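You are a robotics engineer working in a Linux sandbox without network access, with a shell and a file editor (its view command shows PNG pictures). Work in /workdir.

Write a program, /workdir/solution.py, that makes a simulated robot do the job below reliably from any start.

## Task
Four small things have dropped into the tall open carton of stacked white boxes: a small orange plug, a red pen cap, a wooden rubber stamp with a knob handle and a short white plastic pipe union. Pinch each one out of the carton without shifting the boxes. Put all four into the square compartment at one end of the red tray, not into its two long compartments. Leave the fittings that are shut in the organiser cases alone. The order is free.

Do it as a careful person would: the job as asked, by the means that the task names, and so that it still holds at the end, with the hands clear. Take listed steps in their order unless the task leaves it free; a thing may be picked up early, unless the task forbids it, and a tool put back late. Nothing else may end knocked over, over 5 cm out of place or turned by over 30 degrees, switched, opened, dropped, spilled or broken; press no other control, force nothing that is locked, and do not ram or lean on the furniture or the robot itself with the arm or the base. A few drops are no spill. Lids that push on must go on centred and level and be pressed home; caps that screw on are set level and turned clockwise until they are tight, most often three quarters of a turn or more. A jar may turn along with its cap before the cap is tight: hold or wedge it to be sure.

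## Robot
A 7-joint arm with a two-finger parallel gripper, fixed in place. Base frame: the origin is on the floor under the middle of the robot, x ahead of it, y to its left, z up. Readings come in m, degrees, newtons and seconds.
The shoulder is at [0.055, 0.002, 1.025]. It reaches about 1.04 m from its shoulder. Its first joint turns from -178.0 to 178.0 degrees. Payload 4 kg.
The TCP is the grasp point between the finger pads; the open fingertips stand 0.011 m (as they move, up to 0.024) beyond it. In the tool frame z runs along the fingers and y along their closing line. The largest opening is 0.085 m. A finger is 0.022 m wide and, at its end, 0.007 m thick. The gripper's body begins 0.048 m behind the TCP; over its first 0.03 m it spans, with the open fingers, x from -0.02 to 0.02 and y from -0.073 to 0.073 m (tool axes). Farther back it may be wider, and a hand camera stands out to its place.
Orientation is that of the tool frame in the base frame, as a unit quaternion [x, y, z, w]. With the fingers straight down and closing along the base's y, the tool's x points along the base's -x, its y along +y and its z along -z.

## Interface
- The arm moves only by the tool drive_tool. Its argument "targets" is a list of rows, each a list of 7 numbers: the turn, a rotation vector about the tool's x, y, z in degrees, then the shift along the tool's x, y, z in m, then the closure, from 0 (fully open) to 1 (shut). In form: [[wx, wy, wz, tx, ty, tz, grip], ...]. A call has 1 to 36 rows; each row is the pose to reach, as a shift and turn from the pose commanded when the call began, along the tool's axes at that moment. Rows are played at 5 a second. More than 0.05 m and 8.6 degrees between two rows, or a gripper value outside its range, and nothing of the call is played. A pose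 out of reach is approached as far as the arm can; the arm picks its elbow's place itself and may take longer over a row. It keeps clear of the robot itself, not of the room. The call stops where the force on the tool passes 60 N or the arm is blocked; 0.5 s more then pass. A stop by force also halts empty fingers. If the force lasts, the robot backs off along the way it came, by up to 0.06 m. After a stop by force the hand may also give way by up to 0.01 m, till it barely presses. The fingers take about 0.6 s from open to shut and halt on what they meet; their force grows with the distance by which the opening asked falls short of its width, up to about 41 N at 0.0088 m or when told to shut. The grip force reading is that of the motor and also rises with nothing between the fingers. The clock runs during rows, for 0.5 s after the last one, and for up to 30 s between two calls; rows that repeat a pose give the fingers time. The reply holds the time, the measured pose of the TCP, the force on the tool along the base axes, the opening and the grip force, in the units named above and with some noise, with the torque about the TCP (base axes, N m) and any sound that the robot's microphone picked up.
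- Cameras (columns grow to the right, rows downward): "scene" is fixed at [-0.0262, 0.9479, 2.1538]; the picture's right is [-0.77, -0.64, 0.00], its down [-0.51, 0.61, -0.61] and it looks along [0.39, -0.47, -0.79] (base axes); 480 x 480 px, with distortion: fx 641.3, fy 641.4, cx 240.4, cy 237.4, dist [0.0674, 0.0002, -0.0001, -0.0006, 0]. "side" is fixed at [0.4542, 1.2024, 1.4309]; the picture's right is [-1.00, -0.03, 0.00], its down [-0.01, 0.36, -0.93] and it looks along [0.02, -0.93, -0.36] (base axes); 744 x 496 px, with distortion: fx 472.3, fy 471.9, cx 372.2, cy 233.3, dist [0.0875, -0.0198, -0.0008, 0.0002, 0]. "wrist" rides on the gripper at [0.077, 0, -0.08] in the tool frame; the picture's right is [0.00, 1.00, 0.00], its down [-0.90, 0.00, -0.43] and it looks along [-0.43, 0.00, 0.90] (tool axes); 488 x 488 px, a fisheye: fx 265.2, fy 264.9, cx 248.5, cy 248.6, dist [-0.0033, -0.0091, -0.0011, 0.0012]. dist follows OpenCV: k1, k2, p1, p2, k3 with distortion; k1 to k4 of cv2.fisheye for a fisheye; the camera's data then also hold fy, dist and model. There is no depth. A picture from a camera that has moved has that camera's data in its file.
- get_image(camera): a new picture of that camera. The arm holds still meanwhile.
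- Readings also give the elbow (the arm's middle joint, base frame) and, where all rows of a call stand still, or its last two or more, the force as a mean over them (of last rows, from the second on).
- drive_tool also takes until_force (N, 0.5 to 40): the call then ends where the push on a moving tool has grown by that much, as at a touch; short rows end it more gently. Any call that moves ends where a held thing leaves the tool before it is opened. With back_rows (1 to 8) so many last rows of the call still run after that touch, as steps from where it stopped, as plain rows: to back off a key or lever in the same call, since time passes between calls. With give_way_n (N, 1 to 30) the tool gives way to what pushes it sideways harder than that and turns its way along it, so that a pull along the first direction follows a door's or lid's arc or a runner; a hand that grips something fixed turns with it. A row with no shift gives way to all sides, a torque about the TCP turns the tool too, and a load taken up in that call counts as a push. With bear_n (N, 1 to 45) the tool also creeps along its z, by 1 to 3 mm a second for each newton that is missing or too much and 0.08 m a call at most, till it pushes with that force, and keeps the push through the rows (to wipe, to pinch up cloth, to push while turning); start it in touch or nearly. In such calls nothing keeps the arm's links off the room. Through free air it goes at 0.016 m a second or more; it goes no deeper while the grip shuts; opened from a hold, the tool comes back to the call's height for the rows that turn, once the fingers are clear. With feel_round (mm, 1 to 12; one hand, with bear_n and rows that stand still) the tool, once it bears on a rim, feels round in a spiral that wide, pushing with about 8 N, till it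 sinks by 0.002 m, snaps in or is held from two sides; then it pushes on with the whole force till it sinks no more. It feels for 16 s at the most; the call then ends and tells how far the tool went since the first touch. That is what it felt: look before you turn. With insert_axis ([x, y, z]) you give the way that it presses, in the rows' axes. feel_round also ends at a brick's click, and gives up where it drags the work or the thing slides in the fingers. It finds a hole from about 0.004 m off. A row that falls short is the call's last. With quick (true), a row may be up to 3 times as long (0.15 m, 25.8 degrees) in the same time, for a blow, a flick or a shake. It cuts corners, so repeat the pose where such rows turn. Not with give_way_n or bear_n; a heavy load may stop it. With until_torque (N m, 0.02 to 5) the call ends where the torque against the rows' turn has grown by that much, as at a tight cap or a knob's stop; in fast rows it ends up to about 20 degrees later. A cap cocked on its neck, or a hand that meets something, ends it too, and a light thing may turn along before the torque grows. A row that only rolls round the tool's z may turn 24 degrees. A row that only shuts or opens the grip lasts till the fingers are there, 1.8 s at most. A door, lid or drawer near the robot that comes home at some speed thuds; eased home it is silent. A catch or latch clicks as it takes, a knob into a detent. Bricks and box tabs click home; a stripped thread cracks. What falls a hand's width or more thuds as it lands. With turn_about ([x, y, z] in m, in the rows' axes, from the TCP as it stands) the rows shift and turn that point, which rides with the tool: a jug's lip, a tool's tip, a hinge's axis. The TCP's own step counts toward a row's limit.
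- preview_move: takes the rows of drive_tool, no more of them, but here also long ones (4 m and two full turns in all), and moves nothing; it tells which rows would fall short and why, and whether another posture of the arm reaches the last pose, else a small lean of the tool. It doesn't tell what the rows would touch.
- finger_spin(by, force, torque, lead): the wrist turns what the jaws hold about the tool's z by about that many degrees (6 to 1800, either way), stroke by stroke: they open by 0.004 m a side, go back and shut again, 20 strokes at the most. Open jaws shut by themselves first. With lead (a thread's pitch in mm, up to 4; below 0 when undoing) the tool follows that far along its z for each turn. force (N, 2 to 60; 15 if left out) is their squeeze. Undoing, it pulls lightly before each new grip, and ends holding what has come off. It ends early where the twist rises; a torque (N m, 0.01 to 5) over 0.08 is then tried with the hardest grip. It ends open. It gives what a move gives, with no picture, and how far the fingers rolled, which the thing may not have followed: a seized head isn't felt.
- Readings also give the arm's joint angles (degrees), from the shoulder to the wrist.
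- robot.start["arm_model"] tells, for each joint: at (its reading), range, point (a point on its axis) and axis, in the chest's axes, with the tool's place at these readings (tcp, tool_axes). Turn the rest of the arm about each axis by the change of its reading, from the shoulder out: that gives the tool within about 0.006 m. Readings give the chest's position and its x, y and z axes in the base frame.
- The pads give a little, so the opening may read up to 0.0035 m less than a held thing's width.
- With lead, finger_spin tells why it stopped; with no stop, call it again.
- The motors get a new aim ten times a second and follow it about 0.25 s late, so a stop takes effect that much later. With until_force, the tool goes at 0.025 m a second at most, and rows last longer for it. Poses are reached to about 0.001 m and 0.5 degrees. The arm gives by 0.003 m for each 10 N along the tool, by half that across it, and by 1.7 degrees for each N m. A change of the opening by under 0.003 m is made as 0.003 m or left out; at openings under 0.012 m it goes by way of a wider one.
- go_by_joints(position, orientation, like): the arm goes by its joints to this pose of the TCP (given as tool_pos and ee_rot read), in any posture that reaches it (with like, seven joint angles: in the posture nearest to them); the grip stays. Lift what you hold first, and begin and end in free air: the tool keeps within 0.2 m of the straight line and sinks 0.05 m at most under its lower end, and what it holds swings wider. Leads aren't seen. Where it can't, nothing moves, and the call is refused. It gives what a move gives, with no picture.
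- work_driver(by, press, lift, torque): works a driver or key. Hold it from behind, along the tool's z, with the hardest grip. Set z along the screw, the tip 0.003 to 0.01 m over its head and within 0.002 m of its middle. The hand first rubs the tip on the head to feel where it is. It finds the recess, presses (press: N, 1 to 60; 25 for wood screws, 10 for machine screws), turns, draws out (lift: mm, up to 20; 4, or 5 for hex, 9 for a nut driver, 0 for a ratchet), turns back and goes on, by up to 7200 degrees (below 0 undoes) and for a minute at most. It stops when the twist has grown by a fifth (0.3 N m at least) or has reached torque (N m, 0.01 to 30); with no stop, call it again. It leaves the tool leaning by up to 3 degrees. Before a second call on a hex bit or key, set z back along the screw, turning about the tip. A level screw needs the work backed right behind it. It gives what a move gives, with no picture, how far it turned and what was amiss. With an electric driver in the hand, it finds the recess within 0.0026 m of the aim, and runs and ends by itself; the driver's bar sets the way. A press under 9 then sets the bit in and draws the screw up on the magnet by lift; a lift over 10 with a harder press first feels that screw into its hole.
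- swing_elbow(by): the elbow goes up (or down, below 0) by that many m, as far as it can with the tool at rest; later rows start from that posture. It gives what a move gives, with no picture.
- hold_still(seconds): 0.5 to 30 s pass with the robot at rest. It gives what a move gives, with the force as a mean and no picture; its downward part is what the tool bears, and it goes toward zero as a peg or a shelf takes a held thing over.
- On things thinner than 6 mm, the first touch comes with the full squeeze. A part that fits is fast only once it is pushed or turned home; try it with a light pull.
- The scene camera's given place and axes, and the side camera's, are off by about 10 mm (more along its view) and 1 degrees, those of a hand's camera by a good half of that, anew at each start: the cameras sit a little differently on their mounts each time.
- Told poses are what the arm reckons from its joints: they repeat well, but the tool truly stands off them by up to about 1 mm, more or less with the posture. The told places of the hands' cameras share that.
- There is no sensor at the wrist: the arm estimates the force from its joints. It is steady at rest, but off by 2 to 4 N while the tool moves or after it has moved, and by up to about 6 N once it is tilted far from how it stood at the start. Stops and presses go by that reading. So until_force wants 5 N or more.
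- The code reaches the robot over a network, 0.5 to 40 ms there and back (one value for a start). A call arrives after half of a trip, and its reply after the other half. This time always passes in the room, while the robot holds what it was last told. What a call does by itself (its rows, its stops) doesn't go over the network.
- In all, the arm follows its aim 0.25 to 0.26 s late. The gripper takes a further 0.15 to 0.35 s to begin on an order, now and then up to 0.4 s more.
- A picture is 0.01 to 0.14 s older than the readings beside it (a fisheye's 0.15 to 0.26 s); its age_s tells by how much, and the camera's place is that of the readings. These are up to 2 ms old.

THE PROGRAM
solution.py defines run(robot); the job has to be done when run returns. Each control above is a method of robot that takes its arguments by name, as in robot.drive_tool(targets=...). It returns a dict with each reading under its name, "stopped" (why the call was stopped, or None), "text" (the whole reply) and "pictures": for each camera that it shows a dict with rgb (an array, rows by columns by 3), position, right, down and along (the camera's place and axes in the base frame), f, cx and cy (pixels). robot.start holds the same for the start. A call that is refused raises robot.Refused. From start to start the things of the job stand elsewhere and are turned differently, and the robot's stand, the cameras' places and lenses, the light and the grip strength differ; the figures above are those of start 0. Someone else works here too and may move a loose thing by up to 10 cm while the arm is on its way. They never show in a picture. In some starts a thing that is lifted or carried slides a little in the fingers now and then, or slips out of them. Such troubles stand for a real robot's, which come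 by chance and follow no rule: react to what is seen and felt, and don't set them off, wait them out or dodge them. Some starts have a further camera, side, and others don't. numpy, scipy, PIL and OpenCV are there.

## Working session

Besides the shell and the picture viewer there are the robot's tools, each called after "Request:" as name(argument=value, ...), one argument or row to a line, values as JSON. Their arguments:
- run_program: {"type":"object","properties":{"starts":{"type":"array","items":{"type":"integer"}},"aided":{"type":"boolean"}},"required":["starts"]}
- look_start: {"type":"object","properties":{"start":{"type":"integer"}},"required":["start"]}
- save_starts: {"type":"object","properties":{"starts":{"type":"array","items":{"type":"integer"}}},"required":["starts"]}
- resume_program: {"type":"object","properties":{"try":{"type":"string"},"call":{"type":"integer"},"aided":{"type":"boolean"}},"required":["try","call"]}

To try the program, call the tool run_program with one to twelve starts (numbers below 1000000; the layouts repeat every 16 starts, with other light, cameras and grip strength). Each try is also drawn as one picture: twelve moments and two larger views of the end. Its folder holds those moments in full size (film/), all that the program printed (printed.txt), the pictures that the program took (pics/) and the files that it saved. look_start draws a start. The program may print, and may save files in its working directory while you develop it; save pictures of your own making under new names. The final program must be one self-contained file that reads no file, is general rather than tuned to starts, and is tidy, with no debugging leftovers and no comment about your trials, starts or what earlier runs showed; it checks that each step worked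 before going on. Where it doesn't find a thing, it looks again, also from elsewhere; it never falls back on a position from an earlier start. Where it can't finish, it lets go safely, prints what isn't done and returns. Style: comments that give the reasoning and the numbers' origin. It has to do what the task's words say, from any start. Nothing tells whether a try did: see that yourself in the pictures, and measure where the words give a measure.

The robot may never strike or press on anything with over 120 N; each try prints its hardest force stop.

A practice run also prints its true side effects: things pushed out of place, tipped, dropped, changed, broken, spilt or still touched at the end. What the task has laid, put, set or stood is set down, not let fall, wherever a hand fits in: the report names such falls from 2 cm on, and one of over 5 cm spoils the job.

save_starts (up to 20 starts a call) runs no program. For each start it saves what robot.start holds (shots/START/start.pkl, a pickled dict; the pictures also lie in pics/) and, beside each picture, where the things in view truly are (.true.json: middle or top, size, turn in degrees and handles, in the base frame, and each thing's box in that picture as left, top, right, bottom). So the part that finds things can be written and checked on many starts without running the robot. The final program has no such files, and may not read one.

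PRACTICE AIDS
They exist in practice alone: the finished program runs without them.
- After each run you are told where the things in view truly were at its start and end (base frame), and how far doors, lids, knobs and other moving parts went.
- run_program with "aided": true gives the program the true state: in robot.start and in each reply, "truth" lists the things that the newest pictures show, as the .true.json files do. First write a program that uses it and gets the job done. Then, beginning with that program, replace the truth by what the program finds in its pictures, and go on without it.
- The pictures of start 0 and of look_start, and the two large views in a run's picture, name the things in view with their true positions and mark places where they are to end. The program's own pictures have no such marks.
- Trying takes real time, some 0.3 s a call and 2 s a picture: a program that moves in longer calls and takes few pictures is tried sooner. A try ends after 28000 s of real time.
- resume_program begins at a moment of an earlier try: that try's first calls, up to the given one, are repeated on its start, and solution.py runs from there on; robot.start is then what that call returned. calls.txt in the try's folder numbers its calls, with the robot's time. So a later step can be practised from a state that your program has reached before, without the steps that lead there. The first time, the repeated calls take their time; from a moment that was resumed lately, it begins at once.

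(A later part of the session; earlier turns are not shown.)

```bash
cd /workdir; cat src/4_plan.py
```

```text
# --------------------------------------------------------------------------------------------------- planning

ENOUGH = 0.009          # clearance beyond this gains nothing: pose and model errors add up to some 3 mm
TIGHT = 0.003           # less than this may end in a touch
FLOOR_GAP = 0.0025      # of the fingertips over a floor
GRIP_DEPTH = 0.011      # by which a held spot should lie inside the fingertips: half a pad's width
PLAYS = (0.016, 0.01)   # by which the fingers open wider than a thing: less fits tighter spots, but needs a better aim
RELEASE_PLAY = 0.009    # by which they open to let it go
OVER_FLOOR = (0, 0.024, 0.04)   # the floor; just over the plug and the stamp's base; the most that may be left to fall
FAIR = -4               # the merit of a grasp and a set-down that each leave some 3 mm


@dataclass(frozen=True, eq=False)
class Load:
    """A thing in the fingers."""
    kind: Kind
    held: Frame             # its frame in the tool's
    width: float
    up: np.ndarray          # what was up where it rested, in its own axes

    @property
    def release(self):
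        return min(round(self.width + RELEASE_PLAY, 3), FULL_OPENING)

    @property
    def likeness(self):
        """Loads that agree in this allow the same set-downs."""
        axis = self.held.R[:, 0 if self.kind.base else 2]
        return self.width, *np.round(np.r_[self.held.R @ self.up * (20 if self.up[2] > 0.9 else 6), np.abs(axis) * 3,
                                           np.abs(self.kind.middle(self.held)) * 60])

    @cached_property
    def body(self):
        return self.held.out(self.kind.points)

    @cached_property
    def fingers(self):
        """The part of the hand that can get below the tray's rim."""
        hand = hand_points(self.release)
        return hand[hand[:, 2] > -0.118]

    @cached_property
    def rests(self):
        """The frames in which it may be let go over the origin of a floor, with the fingers above that floor."""
        kind, up, askew = self.kind, self.up, np.tan(15 * DEG)
        ups = [UP, -UP] if kind in (PLUG, UNION) else [UP]
        if up[2] < 0.9:
            # What doesn't stand may land 15 degrees askew and settle, which gives the hand more ways in.
            ups += [up + askew * side * self.held.R[axis] for axis, side in ((0, 0), (0, 1), (0, -1), (1, 1), (1, -1))]
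        elif kind is PLUG:
            # So may the plug, which tips over only at 60 degrees.
            ups.append(UP - askew * np.append(unit(self.held.R[2, :2]), 0))
        axes = [Rotation.align_vectors([UP], [u])[0].as_matrix() for u in ups if (self.held.R @ unit(u))[2] < -0.55]
        frames = [Frame(np.array([*(-R[:2, 2] * kind.height / 2), -(kind.points @ R[2]).min()]), R) for R in axes]
        return [frame for frame in frames if (frame @ self.held.inverse).out(self.fingers)[:, 2].min() > 0.001]


@dataclass(frozen=True, eq=False)
class Move:
    """A tool pose at a thing, with its clearance and its merit."""
    tool: Frame
    room: float
    merit: float


@dataclass(frozen=True, eq=False)
class Grasp(Move):
    load: Load
    aim: np.ndarray
    span: float             # of the thing between the pads, before they turn it into line
    opening: float
    away: np.ndarray = None     # the step from here to where the hand is clear of the thing and what is round it


@dataclass(frozen=True, eq=False)
class Hook(Move):
    """A corner of the shut fingers in the plug's bore, to draw the plug along its floor."""
    away: np.ndarray
    pull: np.ndarray
    plug: Frame             # where the pull should leave it
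    opening = 0.0


def tightness(room):
    """The cost of a clearance: 1 at 4 mm, and e times as much for each 3 mm less."""
    return np.exp((0.004 - room) / 0.003)


def best_first(bounds, exact, most):
    """Yield (index, value) by falling exact(index), which is worked out only where its bound asks for it."""
    known = {}
    for index in np.argsort(-bounds)[:most]:
        while known and max(known.values()) >= bounds[index]:
            top = max(known, key=known.get)
            yield top, known.pop(top)
        value = exact(index)
        if value > -np.inf:
            known[index] = value
    yield from sorted(known.items(), key=lambda item: -item[1])


class Planner:
    def __init__(self, arm, world):
        self.arm, self.world = arm, world
        self.searches = 0       # so that a search that is made again tries other aims
        self.loads = {}         # Kind: its last planned Load, to keep space for it even while it can't be had

    def leg(self, start, goal, step=0.012):
        """Poses along a straight line, leaning outward where the reach asks for it; None if that doesn't do."""
        (lean0, twist0), (lean1, twist1) = self.arm.lean_and_twist(start), self.arm.lean_and_twist(goal)
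        swing = np.linalg.norm(lean1 - lean0) + abs(twist1 - twist0)
        share = np.linspace(0, 1, int(max(np.linalg.norm(goal.p - start.p) / step, swing / (3 * DEG))) + 2)[1:, None]
        poses = self.arm.within_reach(start.p + share * (goal.p - start.p), lean0 + share * (lean1 - lean0),
                                      twist0 + share[:, 0] * (twist1 - twist0))
        if poses is None:
            return None
        axes = np.concatenate([start.R[None], poses.R])
        jumps = Rotation.from_matrix(np.swapaxes(axes[:-1], 1, 2) @ axes[1:]).magnitude()
        return poses if jumps.max() < 7 * DEG else None

    def room_along(self, poses, points, solids, far):
        """Clearance of the hand, what it holds, and the forearm (a 50 mm tube, with 15 mm for the elbow's drift)."""
        _, elbow, wrist = self.arm.posture(poses)
        forearm = wrist[:, None] + np.linspace(0.1, 1, 10)[:, None] * (elbow - wrist)[:, None]
        return min(clearance(solids, poses, points, far).min(), distance_to(solids, forearm, far + 0.065).min() - 0.065)

    def route(self, start, goal, points, solids):
        """Clear legs from start to goal for the hand and its load (points)."""
        with suppress(NoWay):
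            return self.plain_route(start, goal, points, solids)
        out, back = self.escape(start, points, solids), self.escape(goal, points, solids)[::-1]
        return [*map(self.leg, out, out[1:]), *self.plain_route(out[-1], back[0], points, solids),
                *map(self.leg, back, back[1:])]

    def escape(self, end, points, solids):
        """Poses from a hemmed-in one, as under a flap, to one from where the hand can go straight up.

        They are found by a random tree over place, lean and twist, with a turn counted by how far it moves the hand.
        """
        need = np.clip(self.room_along(stacked([end]), points, solids, ENOUGH) - 0.001, 0.001, 0.006)

        def clear(leg):
            return leg is not None and self.room_along(leg, points, solids, ENOUGH) >= need

        def free(pose):
            return clear(self.way_out(pose, max(self.world.carton.p[2] + 0.05 - pose.p[2], 0) * UP))

        if free(end):
            return [end]
        levers = np.array([1, 1, 1, 0.15, 0.15, 0.05])
        states, paths = [np.hstack([end.p, *self.arm.lean_and_twist(end)]) * levers], [[end]]
        for target in states[0] + np.random.default_rng(self.searches).normal([0, 0, 0.05, 0, 0, 0], 0.07, (1500, 6)):
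            nearest = np.linalg.norm(states - target, axis=1).argmin()
            state = states[nearest] + 0.025 * unit(target - states[nearest])
            p, lean, twist = np.split(state / levers, [3, 5])
            leg = self.leg(paths[nearest][-1], Frame(p, hand_axes(lean, twist[0])))
            if clear(leg) and self.leg(leg[-1], paths[nearest][-1]) is not None:
                states.append(state)
                paths.append(paths[nearest] + [leg[-1]])
                if free(leg[-1]):
                    return paths[-1]
        raise NoWay("no clear way for the hand")

    def plain_route(self, start, goal, points, solids):
        """Legs from start to goal: straight if that is clear, else up, across and down, stepping aside if need be."""
        ends = self.room_along(stacked([start, goal]), points, solids, 0.025)
        top = max(start.p[2], goal.p[2])
        asides = [np.zeros(3)] + [np.append(r * bearing(a), rise) for r, rise, a in
                                  grid([0.02, 0.04, 0.08], [0, 0.04, 0.08], np.arange(12) * 30 * DEG)]
        checked = {}

        def clear_leg(a, b, need):
            key = (a.p.tobytes(), a.R.tobytes(), b.p.tobytes(), b.R.tobytes())
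            if key not in checked:
                poses = self.leg(a, b)
                checked[key] = poses, -1 if poses is None else self.room_along(poses, points, solids, 0.025)
            return checked[key][0] if checked[key][1] >= need else None

        def way_up(end, z, need, downward):
            for x, y, knee in end.p + asides:
                corners = self.arm.within_reach(np.array([[x, y, knee], [x, y, z]]), *self.arm.lean_and_twist(end))
                if corners is None or knee > z:
                    continue
                pairs = [(b, a) if downward else (a, b) for a, b in ((end, corners[0]), (corners[0], corners[1]))
                         if np.linalg.norm(a.p - b.p) > 0.002]
                if all(clear_leg(a, b, need) for a, b in pairs):
                    return [clear_leg(a, b, need) for a, b in (pairs[::-1] if downward else pairs)], corners[1]
            return None, None

        for wish in (0.02, 0.012, 0.006):
            need = np.clip(ends - 0.001, 0.001, wish)
            straight = clear_leg(start, goal, need)
            if straight is not None:
                return [straight]
            for z in np.arange(top, max(top, self.world.carton.p[2] + 0.2) + 0.01, 0.025):
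                rise, first = way_up(start, z, need, False)
                fall, last = way_up(goal, z, need, True)
                across = None if rise is None or fall is None else clear_leg(first, last, need)
                if across is not None:
                    return rise + [across] + fall
        raise NoWay("no clear way for the hand")

    def vantages(self, target, count, height, spread, points):
        """Poses at one height that show a target from sides as different as can be, in a short order."""
        arm, world = self.arm, self.world
        x, y, roll = grid(*[np.linspace(-spread, spread, 11)] * 2, np.array([-35, 0, 35]) * DEG).T
        p = np.c_[target[0] + x, target[1] + y, np.full(len(x), height)]
        twist, toward = arm.azimuth(p) + roll, -np.c_[x, y]
        # The camera looks back at the fingers by 25 degrees, and the target belongs a little over the picture's middle.
        lean = 0.7 * unit(toward) * np.arctan2(np.hypot(x, y), height + 0.1 - target[2])[:, None]
        tools, good = arm.leaned(p, lean + 18 * DEG * bearing(twist), twist)
        eyes = tools.out([CAMERA_ON_TOOL])[:, 0]
        sight = np.einsum("nji,nj->ni", tools.R, unit(target - eyes))
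        backward, sideways = np.arctan2(-sight[:, 0], sight[:, 2]), np.arcsin(sight[:, 1])
        good &= (backward > -8 * DEG) & (backward < 36 * DEG) & (np.abs(sideways) < 30 * DEG)
        good &= np.hypot(x, y) <= spread
        # With the hand or the wrist over the shoulder, the first joint would have to whirl round.
        for part, least in ((tools.p, 0.25), (arm.posture(tools)[2], 0.1)):
            good &= np.linalg.norm((part - arm.shoulder)[:, :2], axis=1) > least
        good &= ~hidden([solid.shrunk(0.002) for solid in world.fixtures() if solid.distance(target) > 0], target, eyes)
        # Of the room little is known, so the hand stays over the ground between the robot, the carton and the tray.
        corners = grid([-1, 1], [-1, 1], [0])
        ground = ConvexHull(np.vstack([world.carton.out(corners * [*CARTON_HALF, 0])[:, :2],
                                       world.tray.out(corners * [*np.add(TRAY_HALF, 0.1), 0])[:, :2],
                                       arm.shoulder[:2] + 0.3 * bearing(np.arange(12) * 30 * DEG)])).equations
        good &= (tools.out(points[::20])[..., :2] @ ground[:, :2].T + ground[:, 2]).max((1, 2)) < 0
        good[good] = clearance(world.obstacles(), tools[good], points, 0.03) > 0.025
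        if not good.any():
            return []
        tools, traits = tools[good], np.c_[unit(eyes - target), 0.15 * roll][good]
        chosen = [np.linalg.norm(traits[:, :2], axis=1).argmin()]
        while len(chosen) < min(count, len(tools)):
            chosen.append(cKDTree(traits[chosen]).query(traits)[0].argmax())
        order = [arm.tool]
        while chosen:
            order.append(tools[chosen.pop(np.linalg.norm(tools.p[chosen] - order[-1].p, axis=1).argmin())])
        return order[1:]

    def way_out(self, tool, step):
        """The straight way from a pose at a thing; None if the arm can't follow it."""
        return self.leg(tool, Frame(tool.p + step, tool.R), step=0.008)

    def lift(self, tool, points, away):
        """The way out for the hand and its load, slanted a little if that draws them off what stands beside them."""
        solids, ways = self.world.obstacles(), []
        for slant in [np.zeros(2)] + [r * bearing(a) for r in (0.1, 0.25) for a in np.arange(8) * np.pi / 4]:
            way = self.way_out(tool, away + away[2] * np.append(slant, 0))
            if way is not None:
                ways.append((tightness(clearance(solids, way, points, ENOUGH)).mean() + 0.2 * np.hypot(*slant), way))
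        if not ways:
            raise NoWay("the arm can't lift from here")
        return min(ways, key=lambda item: item[0])[1]

    def pinches(self, kind, hold, aims, slack):
        """The tool poses that take a thing by one hold, its frames in them, their costs, and their aims.

        An aim is a row of: the fingers' lean and its bearing, their twist from shutting square to the faces that they
        meet, and how far the held spot lies off the pads' middle and inside their tips. Aims that can't work drop out.
        """
        thing, (lean, heading, twist, aside, inside) = self.world.things[kind], aims.T
        axis, spot = thing.R[:, 2], thing.out([[hold.x, 0, hold.z]])[0]
        fingers = swung(lean[:, None] * bearing(heading)) @ -UP
        line = np.cross(fingers, UP if abs(axis[2]) > 0.98 else axis) if hold.along is None else thing.R[:, hold.along]
        across = unit(np.cross(line, fingers))
        axes = np.stack([across, np.cross(fingers, across), fingers], -1) @ yawed(twist)
        closing = axes[..., 1]
        if hold.along is None:
            square = unit(closing - np.outer(closing @ axis, axis))
        else:
            square = unit(np.outer(closing @ line, line))
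        skew = np.arccos(np.clip((closing * square).sum(1), -1, 1))
        offset = aside[:, None] * axes[..., 0] - (tip_depth(hold.width) - inside)[:, None] * fingers
        # To spare the floor (or the plug's flange) the hand is raised, as long as 3 mm of the pads still hold.
        floor = thing.out(kind.points)[:, 2].min() + (0.0025 if kind is PLUG and axis[2] > 0.9 else 0)
< truncated lines 276-305 >
...span)
            for every, most in sieves:
                gaps = distance_to(solids, tools[picks].out(hand_points(opening)[::every]), ENOUGH)
                # Among poses that collide, those are better that do so at fewer points.
                totals = costs[picks] + tightness(np.maximum(gaps.min(1), 0)) + (gaps < 0.001).sum(1) * every / 5
                best = np.argsort(totals)[:most]
                picks, totals, rooms = picks[best], totals[best], gaps.min(1)[best]
            found += [Grasp(tools[i], room, -total - tightness((opening - span) / 2),
                            Load(kind, held[i], hold.width, thing.R[2]), aims[i], span, opening)
                      for i, room, total in zip(picks, rooms, totals)]
        return sorted(found, key=lambda grasp: -grasp.merit)

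    def loose_choices(self, kind, hold):
        """For a thing that is hemmed in: aims at random, and then ever closer round the best of them."""
        low, high = np.array([[0, -np.pi, -np.pi, -0.008, 0.005], [62 * DEG, np.pi, np.pi, 0.008, 0.014]])
        random, sieves = np.random.default_rng(self.searches), ((41, 300), (5, 40), (1, 40))
        found = self.choices(kind, hold, random.uniform(low, high, (20000, 5)), kind.slack, sieves)
        for spread in (1, 0.7, 0.5, 0.3) if found else ():
            aims = np.repeat([grasp.aim for grasp in found[:20]], 40, 0)
            aims += random.normal(0, spread, aims.shape) * [5 * DEG, 12 * DEG, 10 * DEG, 0.003, 0.002]
            aims[:, [0, 3, 4]] = np.clip(aims, low, high)[:, [0, 3, 4]]
            found = sorted(found + self.choices(kind, hold, aims, kind.slack, sieves), key=lambda grasp: -grasp.merit)
        return found

    def grasps(self, kind, loose=False):
        """The clear grasps of a thing, best first. As a rule they are square and in the middle of the pads."""
        thing, solids, choices = self.world.things[kind], self.world.obstacles(but=kind), []
        own = [solid.within(thing) for solid in kind.solids]
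        aims = grid(np.r_[0.5, 7, 13:53:3] * DEG, self.arm.azimuth(thing.p) + np.arange(36) * 10 * DEG, [0, np.pi], [0],
                    [GRIP_DEPTH])
        for hold in kind.holds:
            found = (self.loose_choices(kind, hold) if loose
                     else self.choices(kind, hold, aims, 12 * DEG, ((41, 1000), (5, 1000))))
            choices += [grasp for grasp in found if grasp.room > 0.001]

        def merit(index):
            grasp = choices[index]
            away, room = self.way_in(grasp.tool, hand_points(grasp.opening), self.clear_height(kind), solids, own)
            choices[index] = replace(grasp, room=room, away=away,
                                     merit=grasp.merit + tightness(grasp.room) - tightness(room))
            return -np.inf if away is None else choices[index].merit

        return (choices[index] for index, _ in best_first(np.array([grasp.merit for grasp in choices]), merit, 600))

    def way_in(self, tool, hand, height, solids, own):
        """The step back from a pose at a thing (own) up to a height, or None; and the room along it.

        The hand comes straight down if it can, or along its fingers, or else as slanted as it must, as under a flap.
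        """
        def rooms(poses, points):
            return clearance(solids, poses, points, ENOUGH) * (clearance(own, poses, points, 0.002) > 0.0005)

        slants = [np.append(r * bearing(a), 1) for r, a in grid([0.3, 0.6, 1, 2], np.arange(12) * 30 * DEG)]
        steps = (height - tool.p[2]) * np.vstack([UP, tool.R[:, 2] / tool.R[2, 2], *slants])
        best, there = (None, 0.001), rooms(stacked([tool]), hand)[0]
        rough = np.full(len(steps), 0.6 * there)
        for tried in (slice(0, 1), slice(1, None)):
            for share in (0.1, 0.25, 0.5, 0.75, 1):
                left = np.arange(len(steps))[tried][rough[tried] > 0.001]
                poses = Frame(tool.p + share * steps[left], np.tile(tool.R, (len(left), 1, 1)))
                rough[left] = np.minimum(rough[left], rooms(poses, hand[::5]))
            for index in np.arange(len(steps))[tried][np.argsort(-rough[tried], kind="stable")[:4]]:
                way = self.way_out(tool, steps[index]) if rough[index] > best[1] else None
                if way is not None and rooms(way, hand).min() > 0:
                    room = min(there, self.room_along(way, hand, solids, ENOUGH))
                    best = max(best, (steps[index], room), key=lambda item: item[1])
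            if best[1] > 0.6 * there:
                break
        return best

    def room_to_pinch(self, kind):
        """The clearance of the best square grasp, or if that is tight of the best loose one."""
        room = next((grasp.room for grasp in self.grasps(kind)), 0)
        return room if room > TIGHT else next((grasp.room for grasp in self.grasps(kind, loose=True)), room)

    def hooks(self):
        """Clear tool poses with the lowest corner of the fingertips 3 mm deep in the plug's bore, roomiest first."""
        plug, hand, depth = self.world.things[PLUG], hand_points(Hook.opening), 0.003
        lean, heading, twist = grid(np.arange(30, 56, 5), np.arange(0, 360, 5), np.arange(0, 360, 10)).T * DEG
        axes = hand_axes(lean[:, None] * bearing(heading), twist)
        # Three edges rise from that corner. Where they pass the rim they have to lie 2 mm inside the bore.
        rising = axes * np.sign(axes[:, 2:])
        corner = np.einsum("nij,nj->ni", axes, [0, 0, tip_depth(0)] - np.sign(axes[:, 2]) * [0.011, 0.0075, 0])
        cuts = rising * depth / np.maximum(rising[:, 2:], 0.01)
        middle = cuts.mean(2)
        fits = np.linalg.norm(cuts - middle[..., None], axis=1).max(1) < PLUG.bore - 0.002
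        tools = Frame(plug.p + PLUG.height * UP - corner - middle, axes)[fits]
        tools = tools[self.arm.reaches(tools, spare=3)]
        tools = tools[tools.out(hand[::5])[..., 2].min(1) > plug.p[2] + 0.008]
        rooms = clearance(self.world.obstacles(but=PLUG), tools, hand[::3], 2 * ENOUGH)
        return tools[np.argsort(-rooms)[:(rooms > TIGHT).sum()]]

    def hook(self):
        """A way to draw the plug into the open, if it stands too hemmed in to be pinched; else None."""
        plug, hand, solids = self.world.things[PLUG], hand_points(Hook.opening), self.world.obstacles(but=PLUG)
        if plug.R[2, 2] < 0.98 or self.room_to_pinch(PLUG) > TIGHT:
            return None
        ways = [(tool, *self.way_in(tool, hand, self.clear_height(PLUG), solids, [])) for tool in self.hooks()[:24]]
        ways = sorted((way for way in ways if way[2] > TIGHT), key=lambda way: -way[2])
        free, found = min(clearance(solids, stacked([plug]), PLUG.points, ENOUGH)[0] - 0.001, TIGHT), []
        for length, angle in grid([0.03, 0.045, 0.06], np.arange(12) * 30 * DEG):
            # The plug falls some 5 mm behind, as the corner has play in the bore.
            pull = length * np.append(bearing(angle), 0)
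            path = level_frame(np.linspace(plug.p, plug.p + pull - 0.005 * unit(pull), 12), np.zeros(12))
            for tool, away, room in ways if clearance(solids, path, PLUG.points, ENOUGH).min() > free else ():
                along = self.way_out(tool, pull)
                out = along and self.way_out(along[-1], away)
                room = min(room, self.room_along(stacked([along, out]), hand, solids, ENOUGH)) if out else 0
                if room > TIGHT:
                    then = Planner(self.arm, self.world.with_thing(PLUG, path[-1])).room_to_pinch(PLUG)
                    hook = Hook(tool, room, -tightness(room) - tightness(then), away, pull, path[-1])
                    if min(room, then) > 2 * TIGHT:
                        return hook
                    found += [hook] * bool(then > TIGHT)
                    break
        return max(found, key=lambda hook: hook.merit, default=None)

    def clear_height(self, kind):
        """Where the TCP has the fingertips clear of a thing and of the rim round it."""
        thing = self.world.things[kind]
        top = thing.out(kind.points)[:, 2].max()
        for rim, half in ((self.world.carton, CARTON_HALF), (self.world.tray, TRAY_HALF)):
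            if (np.abs(rim.into(thing.p)[:2]) < np.array(half) + 0.03).all() and thing.p[2] > rim.p[2] - 0.1:
                top = max(top, rim.p[2])
        return top + 0.045

    def places(self, load, spacing, over=0.0):
        """The tool poses that put a load on (or over) the square compartment's floor, and a rough clearance each."""
        tray, kind = self.world.tray, load.kind
        x, y, yaw = grid(*[np.arange(low + 0.012, high - 0.011, spacing) for low, high in zip(SQUARE_LOW, SQUARE_HIGH)],
                         np.arange(0, 2 * np.pi, spacing * 2000 * DEG)).T
        on_floor, found = tray @ Frame(np.c_[x, y, np.full(len(x), TRAY_FLOOR + over)], yawed(yaw)), [self.arm.tool]
        for rest in load.rests:
            tools = on_floor @ rest @ load.held.inverse
            tools = tools[self.arm.reaches(tools, spare=3)]
            found.append(tools[clearance(self.tray_limits(kind), tools, load.body[::9], 0.002) > 0.001])
        tools = stacked(found)[1:]
        tools = tools[clearance(self.tray_solids(kind), tools, load.fingers[::23], 0.002) > 0.001]
        room = np.minimum(clearance(self.tray_limits(kind), tools, load.body[::3], ENOUGH),
                          clearance(self.tray_solids(kind), tools, load.fingers[::5], ENOUGH))
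        return tools[room > 0.001], room[room > 0.001]

    def tray_solids(self, kind):
        return [solid for solid in self.world.obstacles(but=kind) if solid.distance(self.world.tray.p) < 0.45]

    def tray_limits(self, kind):
        """For a thing, the gap in the cross divider counts as a wall, so that none juts into a long compartment."""
        return self.tray_solids(kind) + [
            block([0, -TRAY_HALF[1], TRAY_FLOOR], [SQUARE_LOW[0], TRAY_HALF[1], DIVIDER_TOP]).within(self.world.tray)]

    def reserve(self, loads):
        """Share out the compartment among loads that come in this order; returns the space that the later ones need.

        Each load in turn moves to its best place while the others stand, from a few different beginnings.
        """
        options = [self.places(load, 0.0075) for load in loads if len(loads) > 1]
        if not options or not all(len(tools) for tools, room in options):
            return np.zeros((0, 3))
        shapes = [np.vstack([load.body[::2], load.fingers[::3]]) for load in loads]

        @lru_cache(maxsize=None)
        def crowding(mover, other, pick):
            tools, fixed = options[mover][0], options[other][0][pick]
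            first = loads[min(mover, other)]
            later = (fixed @ first.held).inverse @ tools if mover > other else (tools @ first.held).inverse @ fixed
            return tightness(clearance(first.kind.solids, later, shapes[max(mover, other)], 2 * ENOUGH))

        def cost(mover, picks, others):
            return tightness(options[mover][1]) + sum(crowding(mover, other, picks[other]) for other in others)

        random, everyone, results = np.random.default_rng(0), range(len(loads)), []
        for _ in range(3 * len(loads)):
            picks = [random.integers(len(tools)) for tools, room in options]
            for mover in np.tile(random.permutation(len(loads)), 3):
                picks[mover] = cost(mover, picks, [i for i in everyone if i != mover]).argmin()
            results.append((sum(cost(i, picks, range(i))[picks[i]] for i in everyone), picks))
        picks = min(results)[1]
        return np.vstack([options[i][0][picks[i]].out(shapes[i]) for i in everyone[1:]])

    def set_down(self, load, reserved):
        """The best pose in which to let go of a load: on the floor if it can be, or else on top of what lies there."""
        for over in OVER_FLOOR:
            move = self.best_place(load, reserved, over)
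            if move:
                return replace(move, merit=move.merit - 200 * over)
        raise Trouble(f"no room for the {load.kind.name}")

    def best_place(self, load, reserved, over):
        """The best of the places at one level, keeping clear of the reserved points as well; or None."""
        tools, rough = self.places(load, 0.005, over)
        solids, limits, hand = self.tray_solids(load.kind), self.tray_limits(load.kind), hand_points(load.release)
        # A lying thing may roll, so standing straight is preferred; so is a last joint near its middle.
        things = tools @ load.held
        extra = 0.03 * np.abs(self.arm.posture(tools)[0][:, 6]) + 0.3 * (np.abs(things.R[:, 2, 2]) < 0.99)
        if len(reserved):
            extra += np.minimum(tightness(clearance(load.kind.solids, things.inverse, reserved, 2 * ENOUGH)), 4)
        rooms = {}

        def merit(index):
            rooms[index] = min(clearance(solids, tools[index:index + 1], hand, ENOUGH)[0],
                               clearance(limits, tools[index:index + 1], load.body, ENOUGH)[0])
            return -tightness(rooms[index]) - extra[index] if rooms[index] > 0 else -np.inf

        laden = np.vstack([hand, load.body])
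        for index, value in itertools.islice(best_first(-tightness(rough) - extra, merit, 1000), 40):
            way = self.way_out(tools[index], (TRAY_HEIGHT + 0.02) * UP)
            if way is not None and self.room_along(way, laden, solids, ENOUGH) > rooms[index] - 0.0015:
                return Move(tools[index], rooms[index], value)
        return None

    def pick(self, kind, later):
        """The best grasp that also lets the hand into the compartment, and the space to keep for the later kinds."""
        self.loads.update((other, grasp.load) for other in later if other in self.world.things
                          for grasp in itertools.islice(self.grasps(other), 1))
        coming = [self.loads[other] for other in later if other in self.loads]
        best, total, reserved = None, -np.inf, None
        self.searches += 1
        for loose in (False, True):
            tried = set()
            for grasp in self.grasps(kind, loose):
                if len(tried) >= (10 if total > FAIR else 20) or total > grasp.merit - 0.6:
                    break
                if grasp.load.likeness in tried:
                    continue
                tried.add(grasp.load.likeness)
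                reserved = self.reserve([grasp.load] + coming) if reserved is None else reserved
                try:
                    merit = grasp.merit + self.set_down(grasp.load, reserved).merit
                except Trouble:
                    continue
                if merit > total:
                    best, total = grasp, merit
            if total > FAIR:
                break
        if best is None:
            raise Trouble(f"no clear grasp for the {kind.name}" if reserved is None else f"no room for the {kind.name}")
        self.loads[kind] = best.load
        return best, reserved
```

```bash
cd /workdir; cat src/7_job.py
```

```text
# ------------------------------------------------------------------------------------------------------ the job

# The first views, taken before anything is known: bearing off the tray's, radius, height over the shoulder, lean, roll.
# They stay close to the robot and a hand's width over anything that the arm could reach into from above.
SWEEP = ((0, 0.36, 0.355, 42, 0), (20, 0.35, 0.38, 52, 0), (40, 0.35, 0.355, 44, 30), (12, 0.42, 0.36, 42, 45),
         (-12, 0.42, 0.36, 42, -45), (-40, 0.35, 0.355, 44, -30), (-20, 0.35, 0.38, 52, 0))
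SQUEEZE = 0.009         # asking for this much less than a thing's width gives the full grip
LOW = 0.14              # over the bench; what is higher than that shows well in the survey
ROUNDS = 6              # tries for each thing


class Slipped(Trouble):
    """The thing has left the fingers."""


class Missing(Trouble):
    """A search of the whole bench didn't turn up the thing. That counts as three tries."""


class Bumped(Exception):
    """The arm has met something where the models have free air, so they can't be trusted any further."""


class Job:
    def __init__(self, robot):
        self.robot, self.arm, self.world = robot, Arm(robot), World()
        self.planner = Planner(self.arm, self.world)
        self.mount = level_frame([0, 0, 0])
        self.load = None        # what the fingers hold
        self.grasp = None       # how and where they took it
        self.last_seen = {}     # Kind: where to begin looking for it once it is missing

    # ---------------------------------------------------------------------------------------------- moving

    @property
    def body(self):
        hand = hand_points(round(self.arm.opening, 3))
        return hand if self.load is None else np.vstack([hand, self.load.body])

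    def obstacles(self, but=None):
        """What may hide a thing: the world's obstacles, the floors (less their error) and what is in the fingers."""
        held = [solid.within(self.arm.tool @ self.load.held) for solid in self.load.kind.solids] if self.load else []
        return self.world.obstacles(but) + [floor.shrunk(0.004) for floor in self.world.floors()] + held

    def check_load(self):
        """Empty fingers shut on to the opening asked, 9 mm under the thing's width."""
        if self.load and self.arm.opening < self.load.width - 0.6 * SQUEEZE:
            load, self.load = self.load, None
            self.last_seen[load.kind] = load.kind.middle(self.arm.tool @ load.held)
            raise Slipped(f"the {load.kind.name} slipped")

    def travel(self, poses, **how):
        """Follow poses; False if something stopped the arm."""
        if poses is None:
            raise NoWay("out of the arm's reach")
        return self.arrived(self.arm.travel(poses, **how))

    def arrived(self, whole_way):
        if self.load and "left the tool" in self.arm.halt:
            self.arm.rest(1.0)
        self.check_load()
        return whole_way

    def back_off(self, step):
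        self.travel(self.planner.way_out(self.arm.tool, step))

    def crossed(self, whole_way):
        """Check a move through free air, where nothing should touch the arm."""
        halt = self.arm.halt
        if "force" in halt:
            self.arm.retreat()
            raise Bumped(f"the arm was {halt}")
        return self.arrived(whole_way)

    def cross(self, leg, settle):
        """Follow a leg of a route. Low beside the tray less is known, so there the hand feels its way."""
        points = self.world.tray.into(leg.out(self.body[::5]))
        if (np.abs(points[points[..., 2] < LOW - TRAY_HEIGHT, :2]) < TRAY_HALF).all():
            return self.crossed(self.arm.travel(leg, settle=settle))
        # The force reading is off by up to 6 N as the hand tilts.
        whole_way = self.travel(leg, settle=settle, until_force=10)
        if "force" in self.arm.halt:
            self.arrived(self.arm.retreat())
            raise NoWay("the hand touched something on its way")
        return whole_way

    def swing(self, goal, solids):
        """Go by the joints if that way is clear, and so near the straight line that the arm will keep to it."""
        start, way = self.arm.tool, self.arm.way_by_joints(goal)
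        aside = np.linalg.norm(way.p - np.linspace(start.p, goal.p, len(way)), axis=1).max()
        if (aside < 0.15 and way.p[:, 2].min() > min(start.p[2], goal.p[2]) - 0.04
                and self.planner.room_along(way, self.body, solids, 0.03) > 0.024):
            with suppress(self.robot.Refused):
                return self.crossed(self.arm.go_by_joints(goal))
        return False

    def go(self, goal):
        """Go to a pose in free air by a clear route."""
        arm, solids = self.arm, self.world.obstacles() + self.world.floors()
        for _ in range(4):
            if clearance(solids, stacked([arm.tool]), self.body, 0.01)[0] > 0.001:
                break
            self.travel(self.planner.lift(arm.tool, self.body, 0.02 * UP))
        for _ in range(3):
            if arm.may_drift(goal) and self.swing(goal, solids):
                return
            legs = self.planner.route(arm.tool, goal, self.body, solids)
            if all(self.cross(leg, settle=3 * (leg is legs[-1])) for leg in legs):
                arm.raise_elbow()
                self.check_load()
                return
            # A row has fallen short, as the elbow has drifted. That is set right here, or else a little higher up.
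            higher = arm.within_reach(arm.tool.p + np.outer([0, 0.04, 0.08], UP), *arm.lean_and_twist(arm.tool))
            if not any(self.swing(pose, solids) for pose in higher or ()):
                arm.raise_elbow()
        raise NoWay("the arm falls short of its pose")

    def go_off(self, tool, step):
        """Go to a step away from a pose."""
        way = self.planner.way_out(tool, step)
        if way is None:
            raise NoWay("out of the arm's reach")
        self.go(way[-1])

    # --------------------------------------------------------------------------------------------- looking

    def look(self):
        picture = self.robot.get_image(camera="wrist")["pictures"]["wrist"]
        return View(picture, self.arm.tool, self.arm.opening, self.mount)

    def tour(self, target, count, height, spread):
        """Pictures of a target from several sides; from higher up if there is no room at that height."""
        views, body = [], self.body if self.load else hand_points(FULL_OPENING)
        for higher in (0, 0.07, 0.14):
            for tool in self.planner.vantages(target, count - len(views), height + higher, spread, body):
                with suppress(NoWay):
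                    self.go(tool)
                    self.open_hand()
                    views.append(self.look())
            if len(views) >= count:
                break
        return views

    def recalibrate(self, views):
        self.mount, points = calibrate(views)
        for view in views:
            view.remount(self.mount)
        return points

    def tray_bearing(self):
        """From the scene camera, for a bench about as high as the shoulder. It only has to be good to 15 degrees."""
        picture = self.robot.get_image(camera="scene")["pictures"]["scene"]
        (column, row), area = largest_red_patch(picture["rgb"])
        ray = np.array([column - picture["cx"], row - picture["cy"], picture["f"]]) @ [
            picture["right"], picture["down"], picture["along"]]
        if area < 500 or ray[2] >= 0:
            return 0.0
        drop = self.arm.shoulder[2] - 0.1 - picture["position"][2]
        return self.arm.azimuth(picture["position"] + ray * drop / ray[2])

    def survey(self):
        """Find what stands on the bench, turning further to each side if the first views don't show it."""
        ahead = self.tray_bearing()
        for aside in (0, -30, 30, -70, 70):
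            try:
                return self.inspect(self.sweep(ahead + aside * DEG))
            except (Trouble, self.robot.Refused) as trouble:
                print(f"{trouble}; looking from elsewhere")
        raise Trouble("the tray and the carton weren't both found")

    def sweep(self, ahead):
        """Find the tray and the carton roughly, from high up."""
        arm, world, level, views = self.arm, self.world, self.arm.shoulder[2], []
        # Straight up first, then in toward the robot and leaning, as the arm can't hold the hand high and upright.
        self.crossed(arm.glide(replace(arm.tool, p=np.maximum(arm.tool.p, [-1, -1, level + 0.215])), settle=0))
        twist = np.clip(arm.state["joint angles"][6], -90, 90) * DEG
        self.crossed(arm.glide(arm.polar(arm.azimuth(arm.tool.p), 0.34, level + 0.325, 35 * DEG, twist), settle=0))
        for off, radius, z, lean, roll in SWEEP:
            # The arm finds no way to some poses that are so close to the robot; a little further out it does.
            for further in (0, 0.04, 0.08):
                pose = arm.polar(ahead + off * DEG, radius + further, level + z, lean * DEG, roll * DEG)
                with suppress(self.robot.Refused):
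                    self.crossed(arm.go_by_joints(pose))
                    views.append(self.look())
                    break
        self.recalibrate(views)
        world.tray = find_tray(views, level + np.arange(-0.25, 0.1, 0.005))
        world.carton = find_carton(views, world.tray, arm.shoulder)
        return views

    def inspect(self, sweep, again=False):
        """Measure the carton, what is in it and the tray from close by, before the hand goes anywhere low."""
        world = self.world
        # Till they are measured, the flaps count as well out and the boxes as 9 cm higher than the rim.
        world.flaps, world.fill, world.things = [45 * DEG] * 4, world.carton.p[2], {}
        world.boxes = [block([*np.negative(CARTON_HALF), 0], [*CARTON_HALF, 0.09]).within(world.carton)]
        height = world.carton.p[2] + 0.16
        carton_views = self.tour(world.carton.p, 12, height, 0.28)
        if len(carton_views) < 6:
            raise Trouble("the hand can't get over the carton")
        tray_views = self.tour(world.square, 5, height - 0.05, 0.22)
        views = sweep + carton_views + tray_views
        points = self.recalibrate(views)
        world.tray = find_tray(sweep + tray_views, world.tray.p[2] + np.arange(-0.04, 0.04, 0.004))
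        rough, carton = world.carton, find_carton(carton_views, world.tray, self.arm.shoulder)
        world.carton = refine(CARTON_OUTLINE, carton, carton_views, [], UPRIGHT, (2, 1.4, 1))
        if np.linalg.norm(world.carton.p - rough.p) > 0.05 and not again:
            # The sweep showed too little of the rim, so the tour has gone round the wrong place.
            return self.inspect(sweep, again=True)
        world.flaps = find_flaps(views, world.carton)
        edges = carton_edges(carton_views + sweep, world.carton)
        world.fill, world.boxes = world.carton.p[2] + find_fill(edges), []
        # The things' own edges mustn't count as boxes, so they are found first; the rest may stand on the boxes.
        self.find(KINDS, carton_views, world.carton.p, 0.26)
        world.boxes = find_boxes(edges, carton_views + sweep, world)
        self.find([kind for kind in KINDS if kind not in world.things], carton_views, world.carton.p, 0.26)
        if not world.things:
            raise Trouble("none of the things is in this carton")
        world.clutter = find_clutter(points, world, self.arm.shoulder)

    def find(self, kinds, views, middle, reach):
        for kind in kinds if views else ():
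            frame, fit = find_thing(kind, self.world.spots(middle, reach), views, self.obstacles(but=kind))
            if fit > SURE:
                self.world.things[kind] = frame

    def review(self, views, middle, target=None):
        """Check the things near a middle that the views should show; the target is measured anew in any case."""
        world = self.world
        for kind, before in list(world.things.items()):
            solids, place = self.obstacles(but=kind), kind.middle(before)
            if not views or np.linalg.norm((place - middle)[:2]) > 0.2 or not well_in_view(kind, before, views, solids):
                continue
            frame, fit = settle(kind, before, views, solids)
            if fit < SURE:
                # Either it shows badly, or it has been moved, which is by 10 cm at most.
                other, other_fit = find_thing(kind, world.spots(place, 0.12), views, solids)
                if other_fit > max(SURE, fit + 0.12):
                    frame = other
                elif fit < 0.2:
                    self.lose(kind)
                    continue
            # One view is good to 3 mm, which is no better than what is known of a thing that hasn't moved.
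            if kind is target or len(views) > 2 or kind.shift(before, frame) > 0.005:
                world.things[kind] = frame

    def lose(self, kind):
        self.last_seen[kind] = kind.middle(self.world.things.pop(kind))

    def look_round(self, middle, reach):
        """Look at a place from four sides, check what is known there, and find what is missing."""
        world = self.world
        in_carton = (np.abs(world.carton.into(middle)[:2]) < CARTON_HALF).all()
        rim, height = (world.carton.p[2], 0.14) if in_carton else (world.tray.p[2], 0.18)
        views = self.tour(np.append(middle[:2], rim - 0.02), 4, rim + height, 0.16)
        self.review(views, middle)
        self.find([kind for kind in KINDS if kind not in world.things and not (self.load and self.load.kind is kind)],
                  views, middle, reach)

    def hunt(self, kind):
        """Look for a missing thing: where it was last, then in the tray, in the carton and on the bench round them."""
        world = self.world
        places = [(world.tray.out([[x, 0, 0]])[0], 0.2) for x in (0.1, -0.1)]
        places += [(world.carton.out([[0, y, 0]])[0], 0.2) for y in (-0.1, 0.1)]
        places += [(world.tray.out([[x, y, 0]])[0], 0.25) for x in (0.15, -0.15) for y in (0.2, -0.2)]
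        if kind in self.last_seen:
            places.append((self.last_seen[kind], 0.2))
            places.sort(key=lambda place: np.linalg.norm((place[0] - self.last_seen[kind])[:2]) + (place[1] > 0.2))
        for middle, reach in places:
            self.look_round(middle, reach)
            if kind in world.things:
                return
        raise Missing(f"the {kind.name} wasn't found")

    def review_tray(self, view):
        """The tray is loose too. What stands in it moves with it."""
        world, solids = self.world, self.obstacles()
        solids = [solid for solid in solids if solid.frame.p[2] + solid.half[2] > world.tray.p[2] + 0.002]
        tray, fit = best_fit(TRAY_OUTLINE, [world.tray], [view], solids, ON_FLOOR)
        if fit < TRAY_SURE:
            views = [view] + self.tour(world.tray.p, 3, world.tray.p[2] + 0.25, 0.16)
            tray = find_tray(views, world.tray.p[2:])
        corners = np.c_[grid(*zip(SQUARE_LOW, SQUARE_HIGH)), np.zeros(4)]
        if np.linalg.norm(tray.out(corners) - world.tray.out(corners), axis=1).max() > 0.005:
            for kind, frame in world.things.items():
                if (np.abs(world.tray.into(kind.middle(frame))[:2]) < TRAY_HALF).all():
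                    world.things[kind] = tray @ world.tray.inverse @ frame
            world.tray = tray

    # ------------------------------------------------------------------------------------------- handling

    def close_in(self, kind, later):
        """Bring the open fingers round a thing, looking over it and again down there, for it may be moved meanwhile."""
        arm, planner, things = self.arm, self.planner, self.world.things

        def all_stays(within):
            before = dict(things)
            self.review([self.look()], before[kind].p, kind)
            return all(other in things and other.shift(was, things[other]) < within for other, was in before.items())

        for _ in range(5):
            if kind not in things:
                raise Trouble(f"the {kind.name} has gone from its place")
            hook = kind is PLUG and planner.hook()
            grasp, reserved = (hook, None) if hook else planner.pick(kind, later)
            offset = grasp.tool.p - kind.middle(things[kind])
            if arm.opening > grasp.opening:
                arm.set_fingers(grasp.opening)
            self.go_off(grasp.tool, grasp.away)
            if abs(arm.opening - grasp.opening) > 0.002:
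                arm.set_fingers(grasp.opening)
            if not all_stays(0.004):
                continue
            goal = Frame(kind.middle(things[kind]) + offset, grasp.tool.R)
            if hook:
                self.draw_out(replace(hook, tool=goal))
                continue
            # A touch in the last 3 mm is the fingertips' on the floor.
            self.travel(planner.leg(arm.tool, goal, 0.008), until_force=8)
            if np.linalg.norm(arm.tool.p - goal.p) > 0.003:
                self.back_off(grasp.tool.p + grasp.away - arm.tool.p)
                self.lose(kind)
                raise Trouble(f"the hand was stopped on its way down to the {kind.name}")
            if all_stays(0.005):
                return grasp, reserved
            self.back_off(grasp.away)
        raise Trouble(f"the {kind.name} doesn't stay put")

    def draw_out(self, hook):
        """Seat the fingertips' corner in the plug's bore and draw it along. The next look shows how far it came."""
        if self.lower(hook.tool, hook.away):
            self.travel(self.planner.way_out(self.arm.tool, hook.pull), until_force=12)
            self.world.things[PLUG] = hook.plug
        self.back_off(hook.away)

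    def pinch(self, kind, grasp):
        """Shut the fingers, tell from their opening how they hold the thing, and lift it out."""
        arm, load = self.arm, grasp.load
        as_seen = arm.tool.inverse @ self.world.things[kind]
        self.lose(kind)
        arm.set_fingers(load.width - SQUEEZE)
        # The pads give by up to 3.5 mm, and the cap's clip adds 3 mm.
        if not load.width - 0.5 * SQUEEZE < arm.opening < grasp.span + 0.005:
            arm.set_fingers(grasp.opening)
            self.back_off(grasp.away)
            raise Trouble(f"the fingers didn't shut on the {kind.name}")
        if arm.opening > load.width + 0.005:
            load = replace(load, held=as_seen)
        self.load, self.grasp = load, replace(grasp, tool=arm.tool)
        if not self.travel(self.planner.lift(arm.tool, self.body, grasp.away), settle=0):
            raise Trouble(f"the {kind.name} caught on something")

    def lower(self, place, away=UP):
        """Lower the hand or its load till it touches, at last by 1 mm a row; False if stopped well short of that."""
        arm, near = self.arm, Frame(place.p + 0.012 * unit(away), place.R)
        self.travel(self.planner.leg(arm.tool, near, 0.008), until_force=10, settle=0)
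        if arm.tool.p[2] > near.p[2] + 0.003:
            return False
        # The force reading wanders by nearly as much as a touch adds, so an early stop has to come twice to count.
        for _ in range(2):
            self.arrived(arm.glide(Frame(place.p - 0.01 * UP, place.R), step=0.001, until_force=5, settle=0))
            if arm.tool.p[2] < place.p[2] + 0.004:
                break
        return True

    def release(self, away):
        load, opening = self.load, max(self.load.release, self.arm.opening + 0.008)
        self.load, self.world.things[load.kind] = None, resting(load.kind, self.arm.tool @ load.held)
        self.arm.set_fingers(opening)
        self.back_off(away)

    def deliver(self, reserved):
        """Carry the load over the compartment, see that all is still as it was, and set it down."""
        world, kind, over_rim = self.world, self.load.kind, (TRAY_HEIGHT + 0.02) * UP
        place, blocked = self.planner.set_down(self.load, reserved).tool, np.zeros((0, 3))
        for _ in range(3):
            self.go_off(place, over_rim + 0.03 * UP)
            view, known = self.look(), len(world.things)
            self.review_tray(view)
            self.review([view], world.square)
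            if len(world.things) < known:
                self.look_round(world.square, 0.2)
            place = self.planner.set_down(self.load, reserved).tool
            self.go_off(place, over_rim)
            if self.lower(place):
                self.release(over_rim)
                self.review([self.look()], world.square)
                return
            # What is in the way may be too deep in the shade to be found, so another place is tried in any case.
            reserved = blocked = np.vstack([blocked, place.out(self.load.body)])
            self.back_off(place.p + over_rim - self.arm.tool.p)
            self.look_round(world.square, 0.2)
        raise Trouble(f"the {kind.name} doesn't go down into the compartment")

    def put_back(self):
        """The place that a load came from is known to bear it and to have room for the hand."""
        self.go_off(self.grasp.tool, self.grasp.away)
        self.lower(self.grasp.tool, self.grasp.away)
        self.release(self.grasp.away)

    def transfer(self, kind, later, again):
        if again and kind in self.world.things:
            self.look_round(kind.middle(self.world.things[kind]), 0.2)
        if kind not in self.world.things:
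            self.hunt(kind)
        if not self.world.in_square(kind):
            grasp, reserved = self.close_in(kind, later)
            self.pinch(kind, grasp)
            self.deliver(reserved)

    def recover(self):
        """After a trouble: an empty hand, clear of the tray, and time for what has fallen to come to rest."""
        with suppress(Slipped):
            if self.load:
                self.put_back()
        self.arm.rest(1.5)
        inside = (np.abs(self.world.tray.into(self.arm.tool.p)[:2]) < TRAY_HALF).all()
        if inside and self.arm.tool.p[2] < self.world.tray.p[2] + 0.03:
            self.back_off((self.world.tray.p[2] + 0.05 - self.arm.tool.p[2]) * UP)

    def let_go(self):
        """On giving up: a load goes back where it came from, or failing that gently onto what is under it."""
        with suppress(Trouble, Bumped, self.robot.Refused):
            if self.load:
                self.put_back()
        with suppress(Trouble, self.robot.Refused):
            if self.load:
                height = self.arm.tool.p[2] - self.world.bench
                if not self.travel(self.planner.way_out(self.arm.tool, -height * UP), until_force=6):
                    self.release(0.1 * UP)

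    def open_hand(self):
        """Open fingers hide least of a picture."""
        near = clearance(self.world.obstacles(), stacked([self.arm.tool]), hand_points(FULL_OPENING), 0.02)[0] < 0.01
        if self.load is None and self.arm.opening < FULL_OPENING - 0.005 and not near:
            self.arm.set_fingers(FULL_OPENING)

    def undone(self):
        return [kind for kind in KINDS if not self.world.in_square(kind)]

    def work(self):
        """Each thing gets its turns. The job is done only when a last look says so."""
        self.survey()
        things, tries, checked = self.world.things, dict.fromkeys(KINDS, 0), False
        while True:
            # A missing thing comes first, as it may lie in the way of the others; a stubborn one comes last.
            waiting = sorted((kind for kind in self.undone() if tries[kind] < ROUNDS),
                             key=lambda kind: (tries[kind] // 3, kind in things))
            if not waiting and checked:
                return
            checked = not waiting
            try:
                if waiting:
                    kind, *later = waiting
                    tries[kind] += 1
                    self.transfer(kind, later, tries[kind] > 1)
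                else:
                    self.review(self.tour(self.world.square, 3, self.world.tray.p[2] + 0.16, 0.1), self.world.square)
            except (Trouble, self.robot.Refused) as trouble:
                print(f"{trouble}; looking again")
                self.recover()
                if isinstance(trouble, Missing):
                    tries[kind] += 2


def run(robot):
    job = Job(robot)
    try:
        job.work()
    except (Trouble, Bumped, robot.Refused) as trouble:
        print(f"Giving up: {trouble}")
        job.let_go()
    left = job.undone()
    print("Not seen in the square compartment: " + ", ".join(kind.name for kind in left) if left
          else "All four things are in the square compartment.")
```

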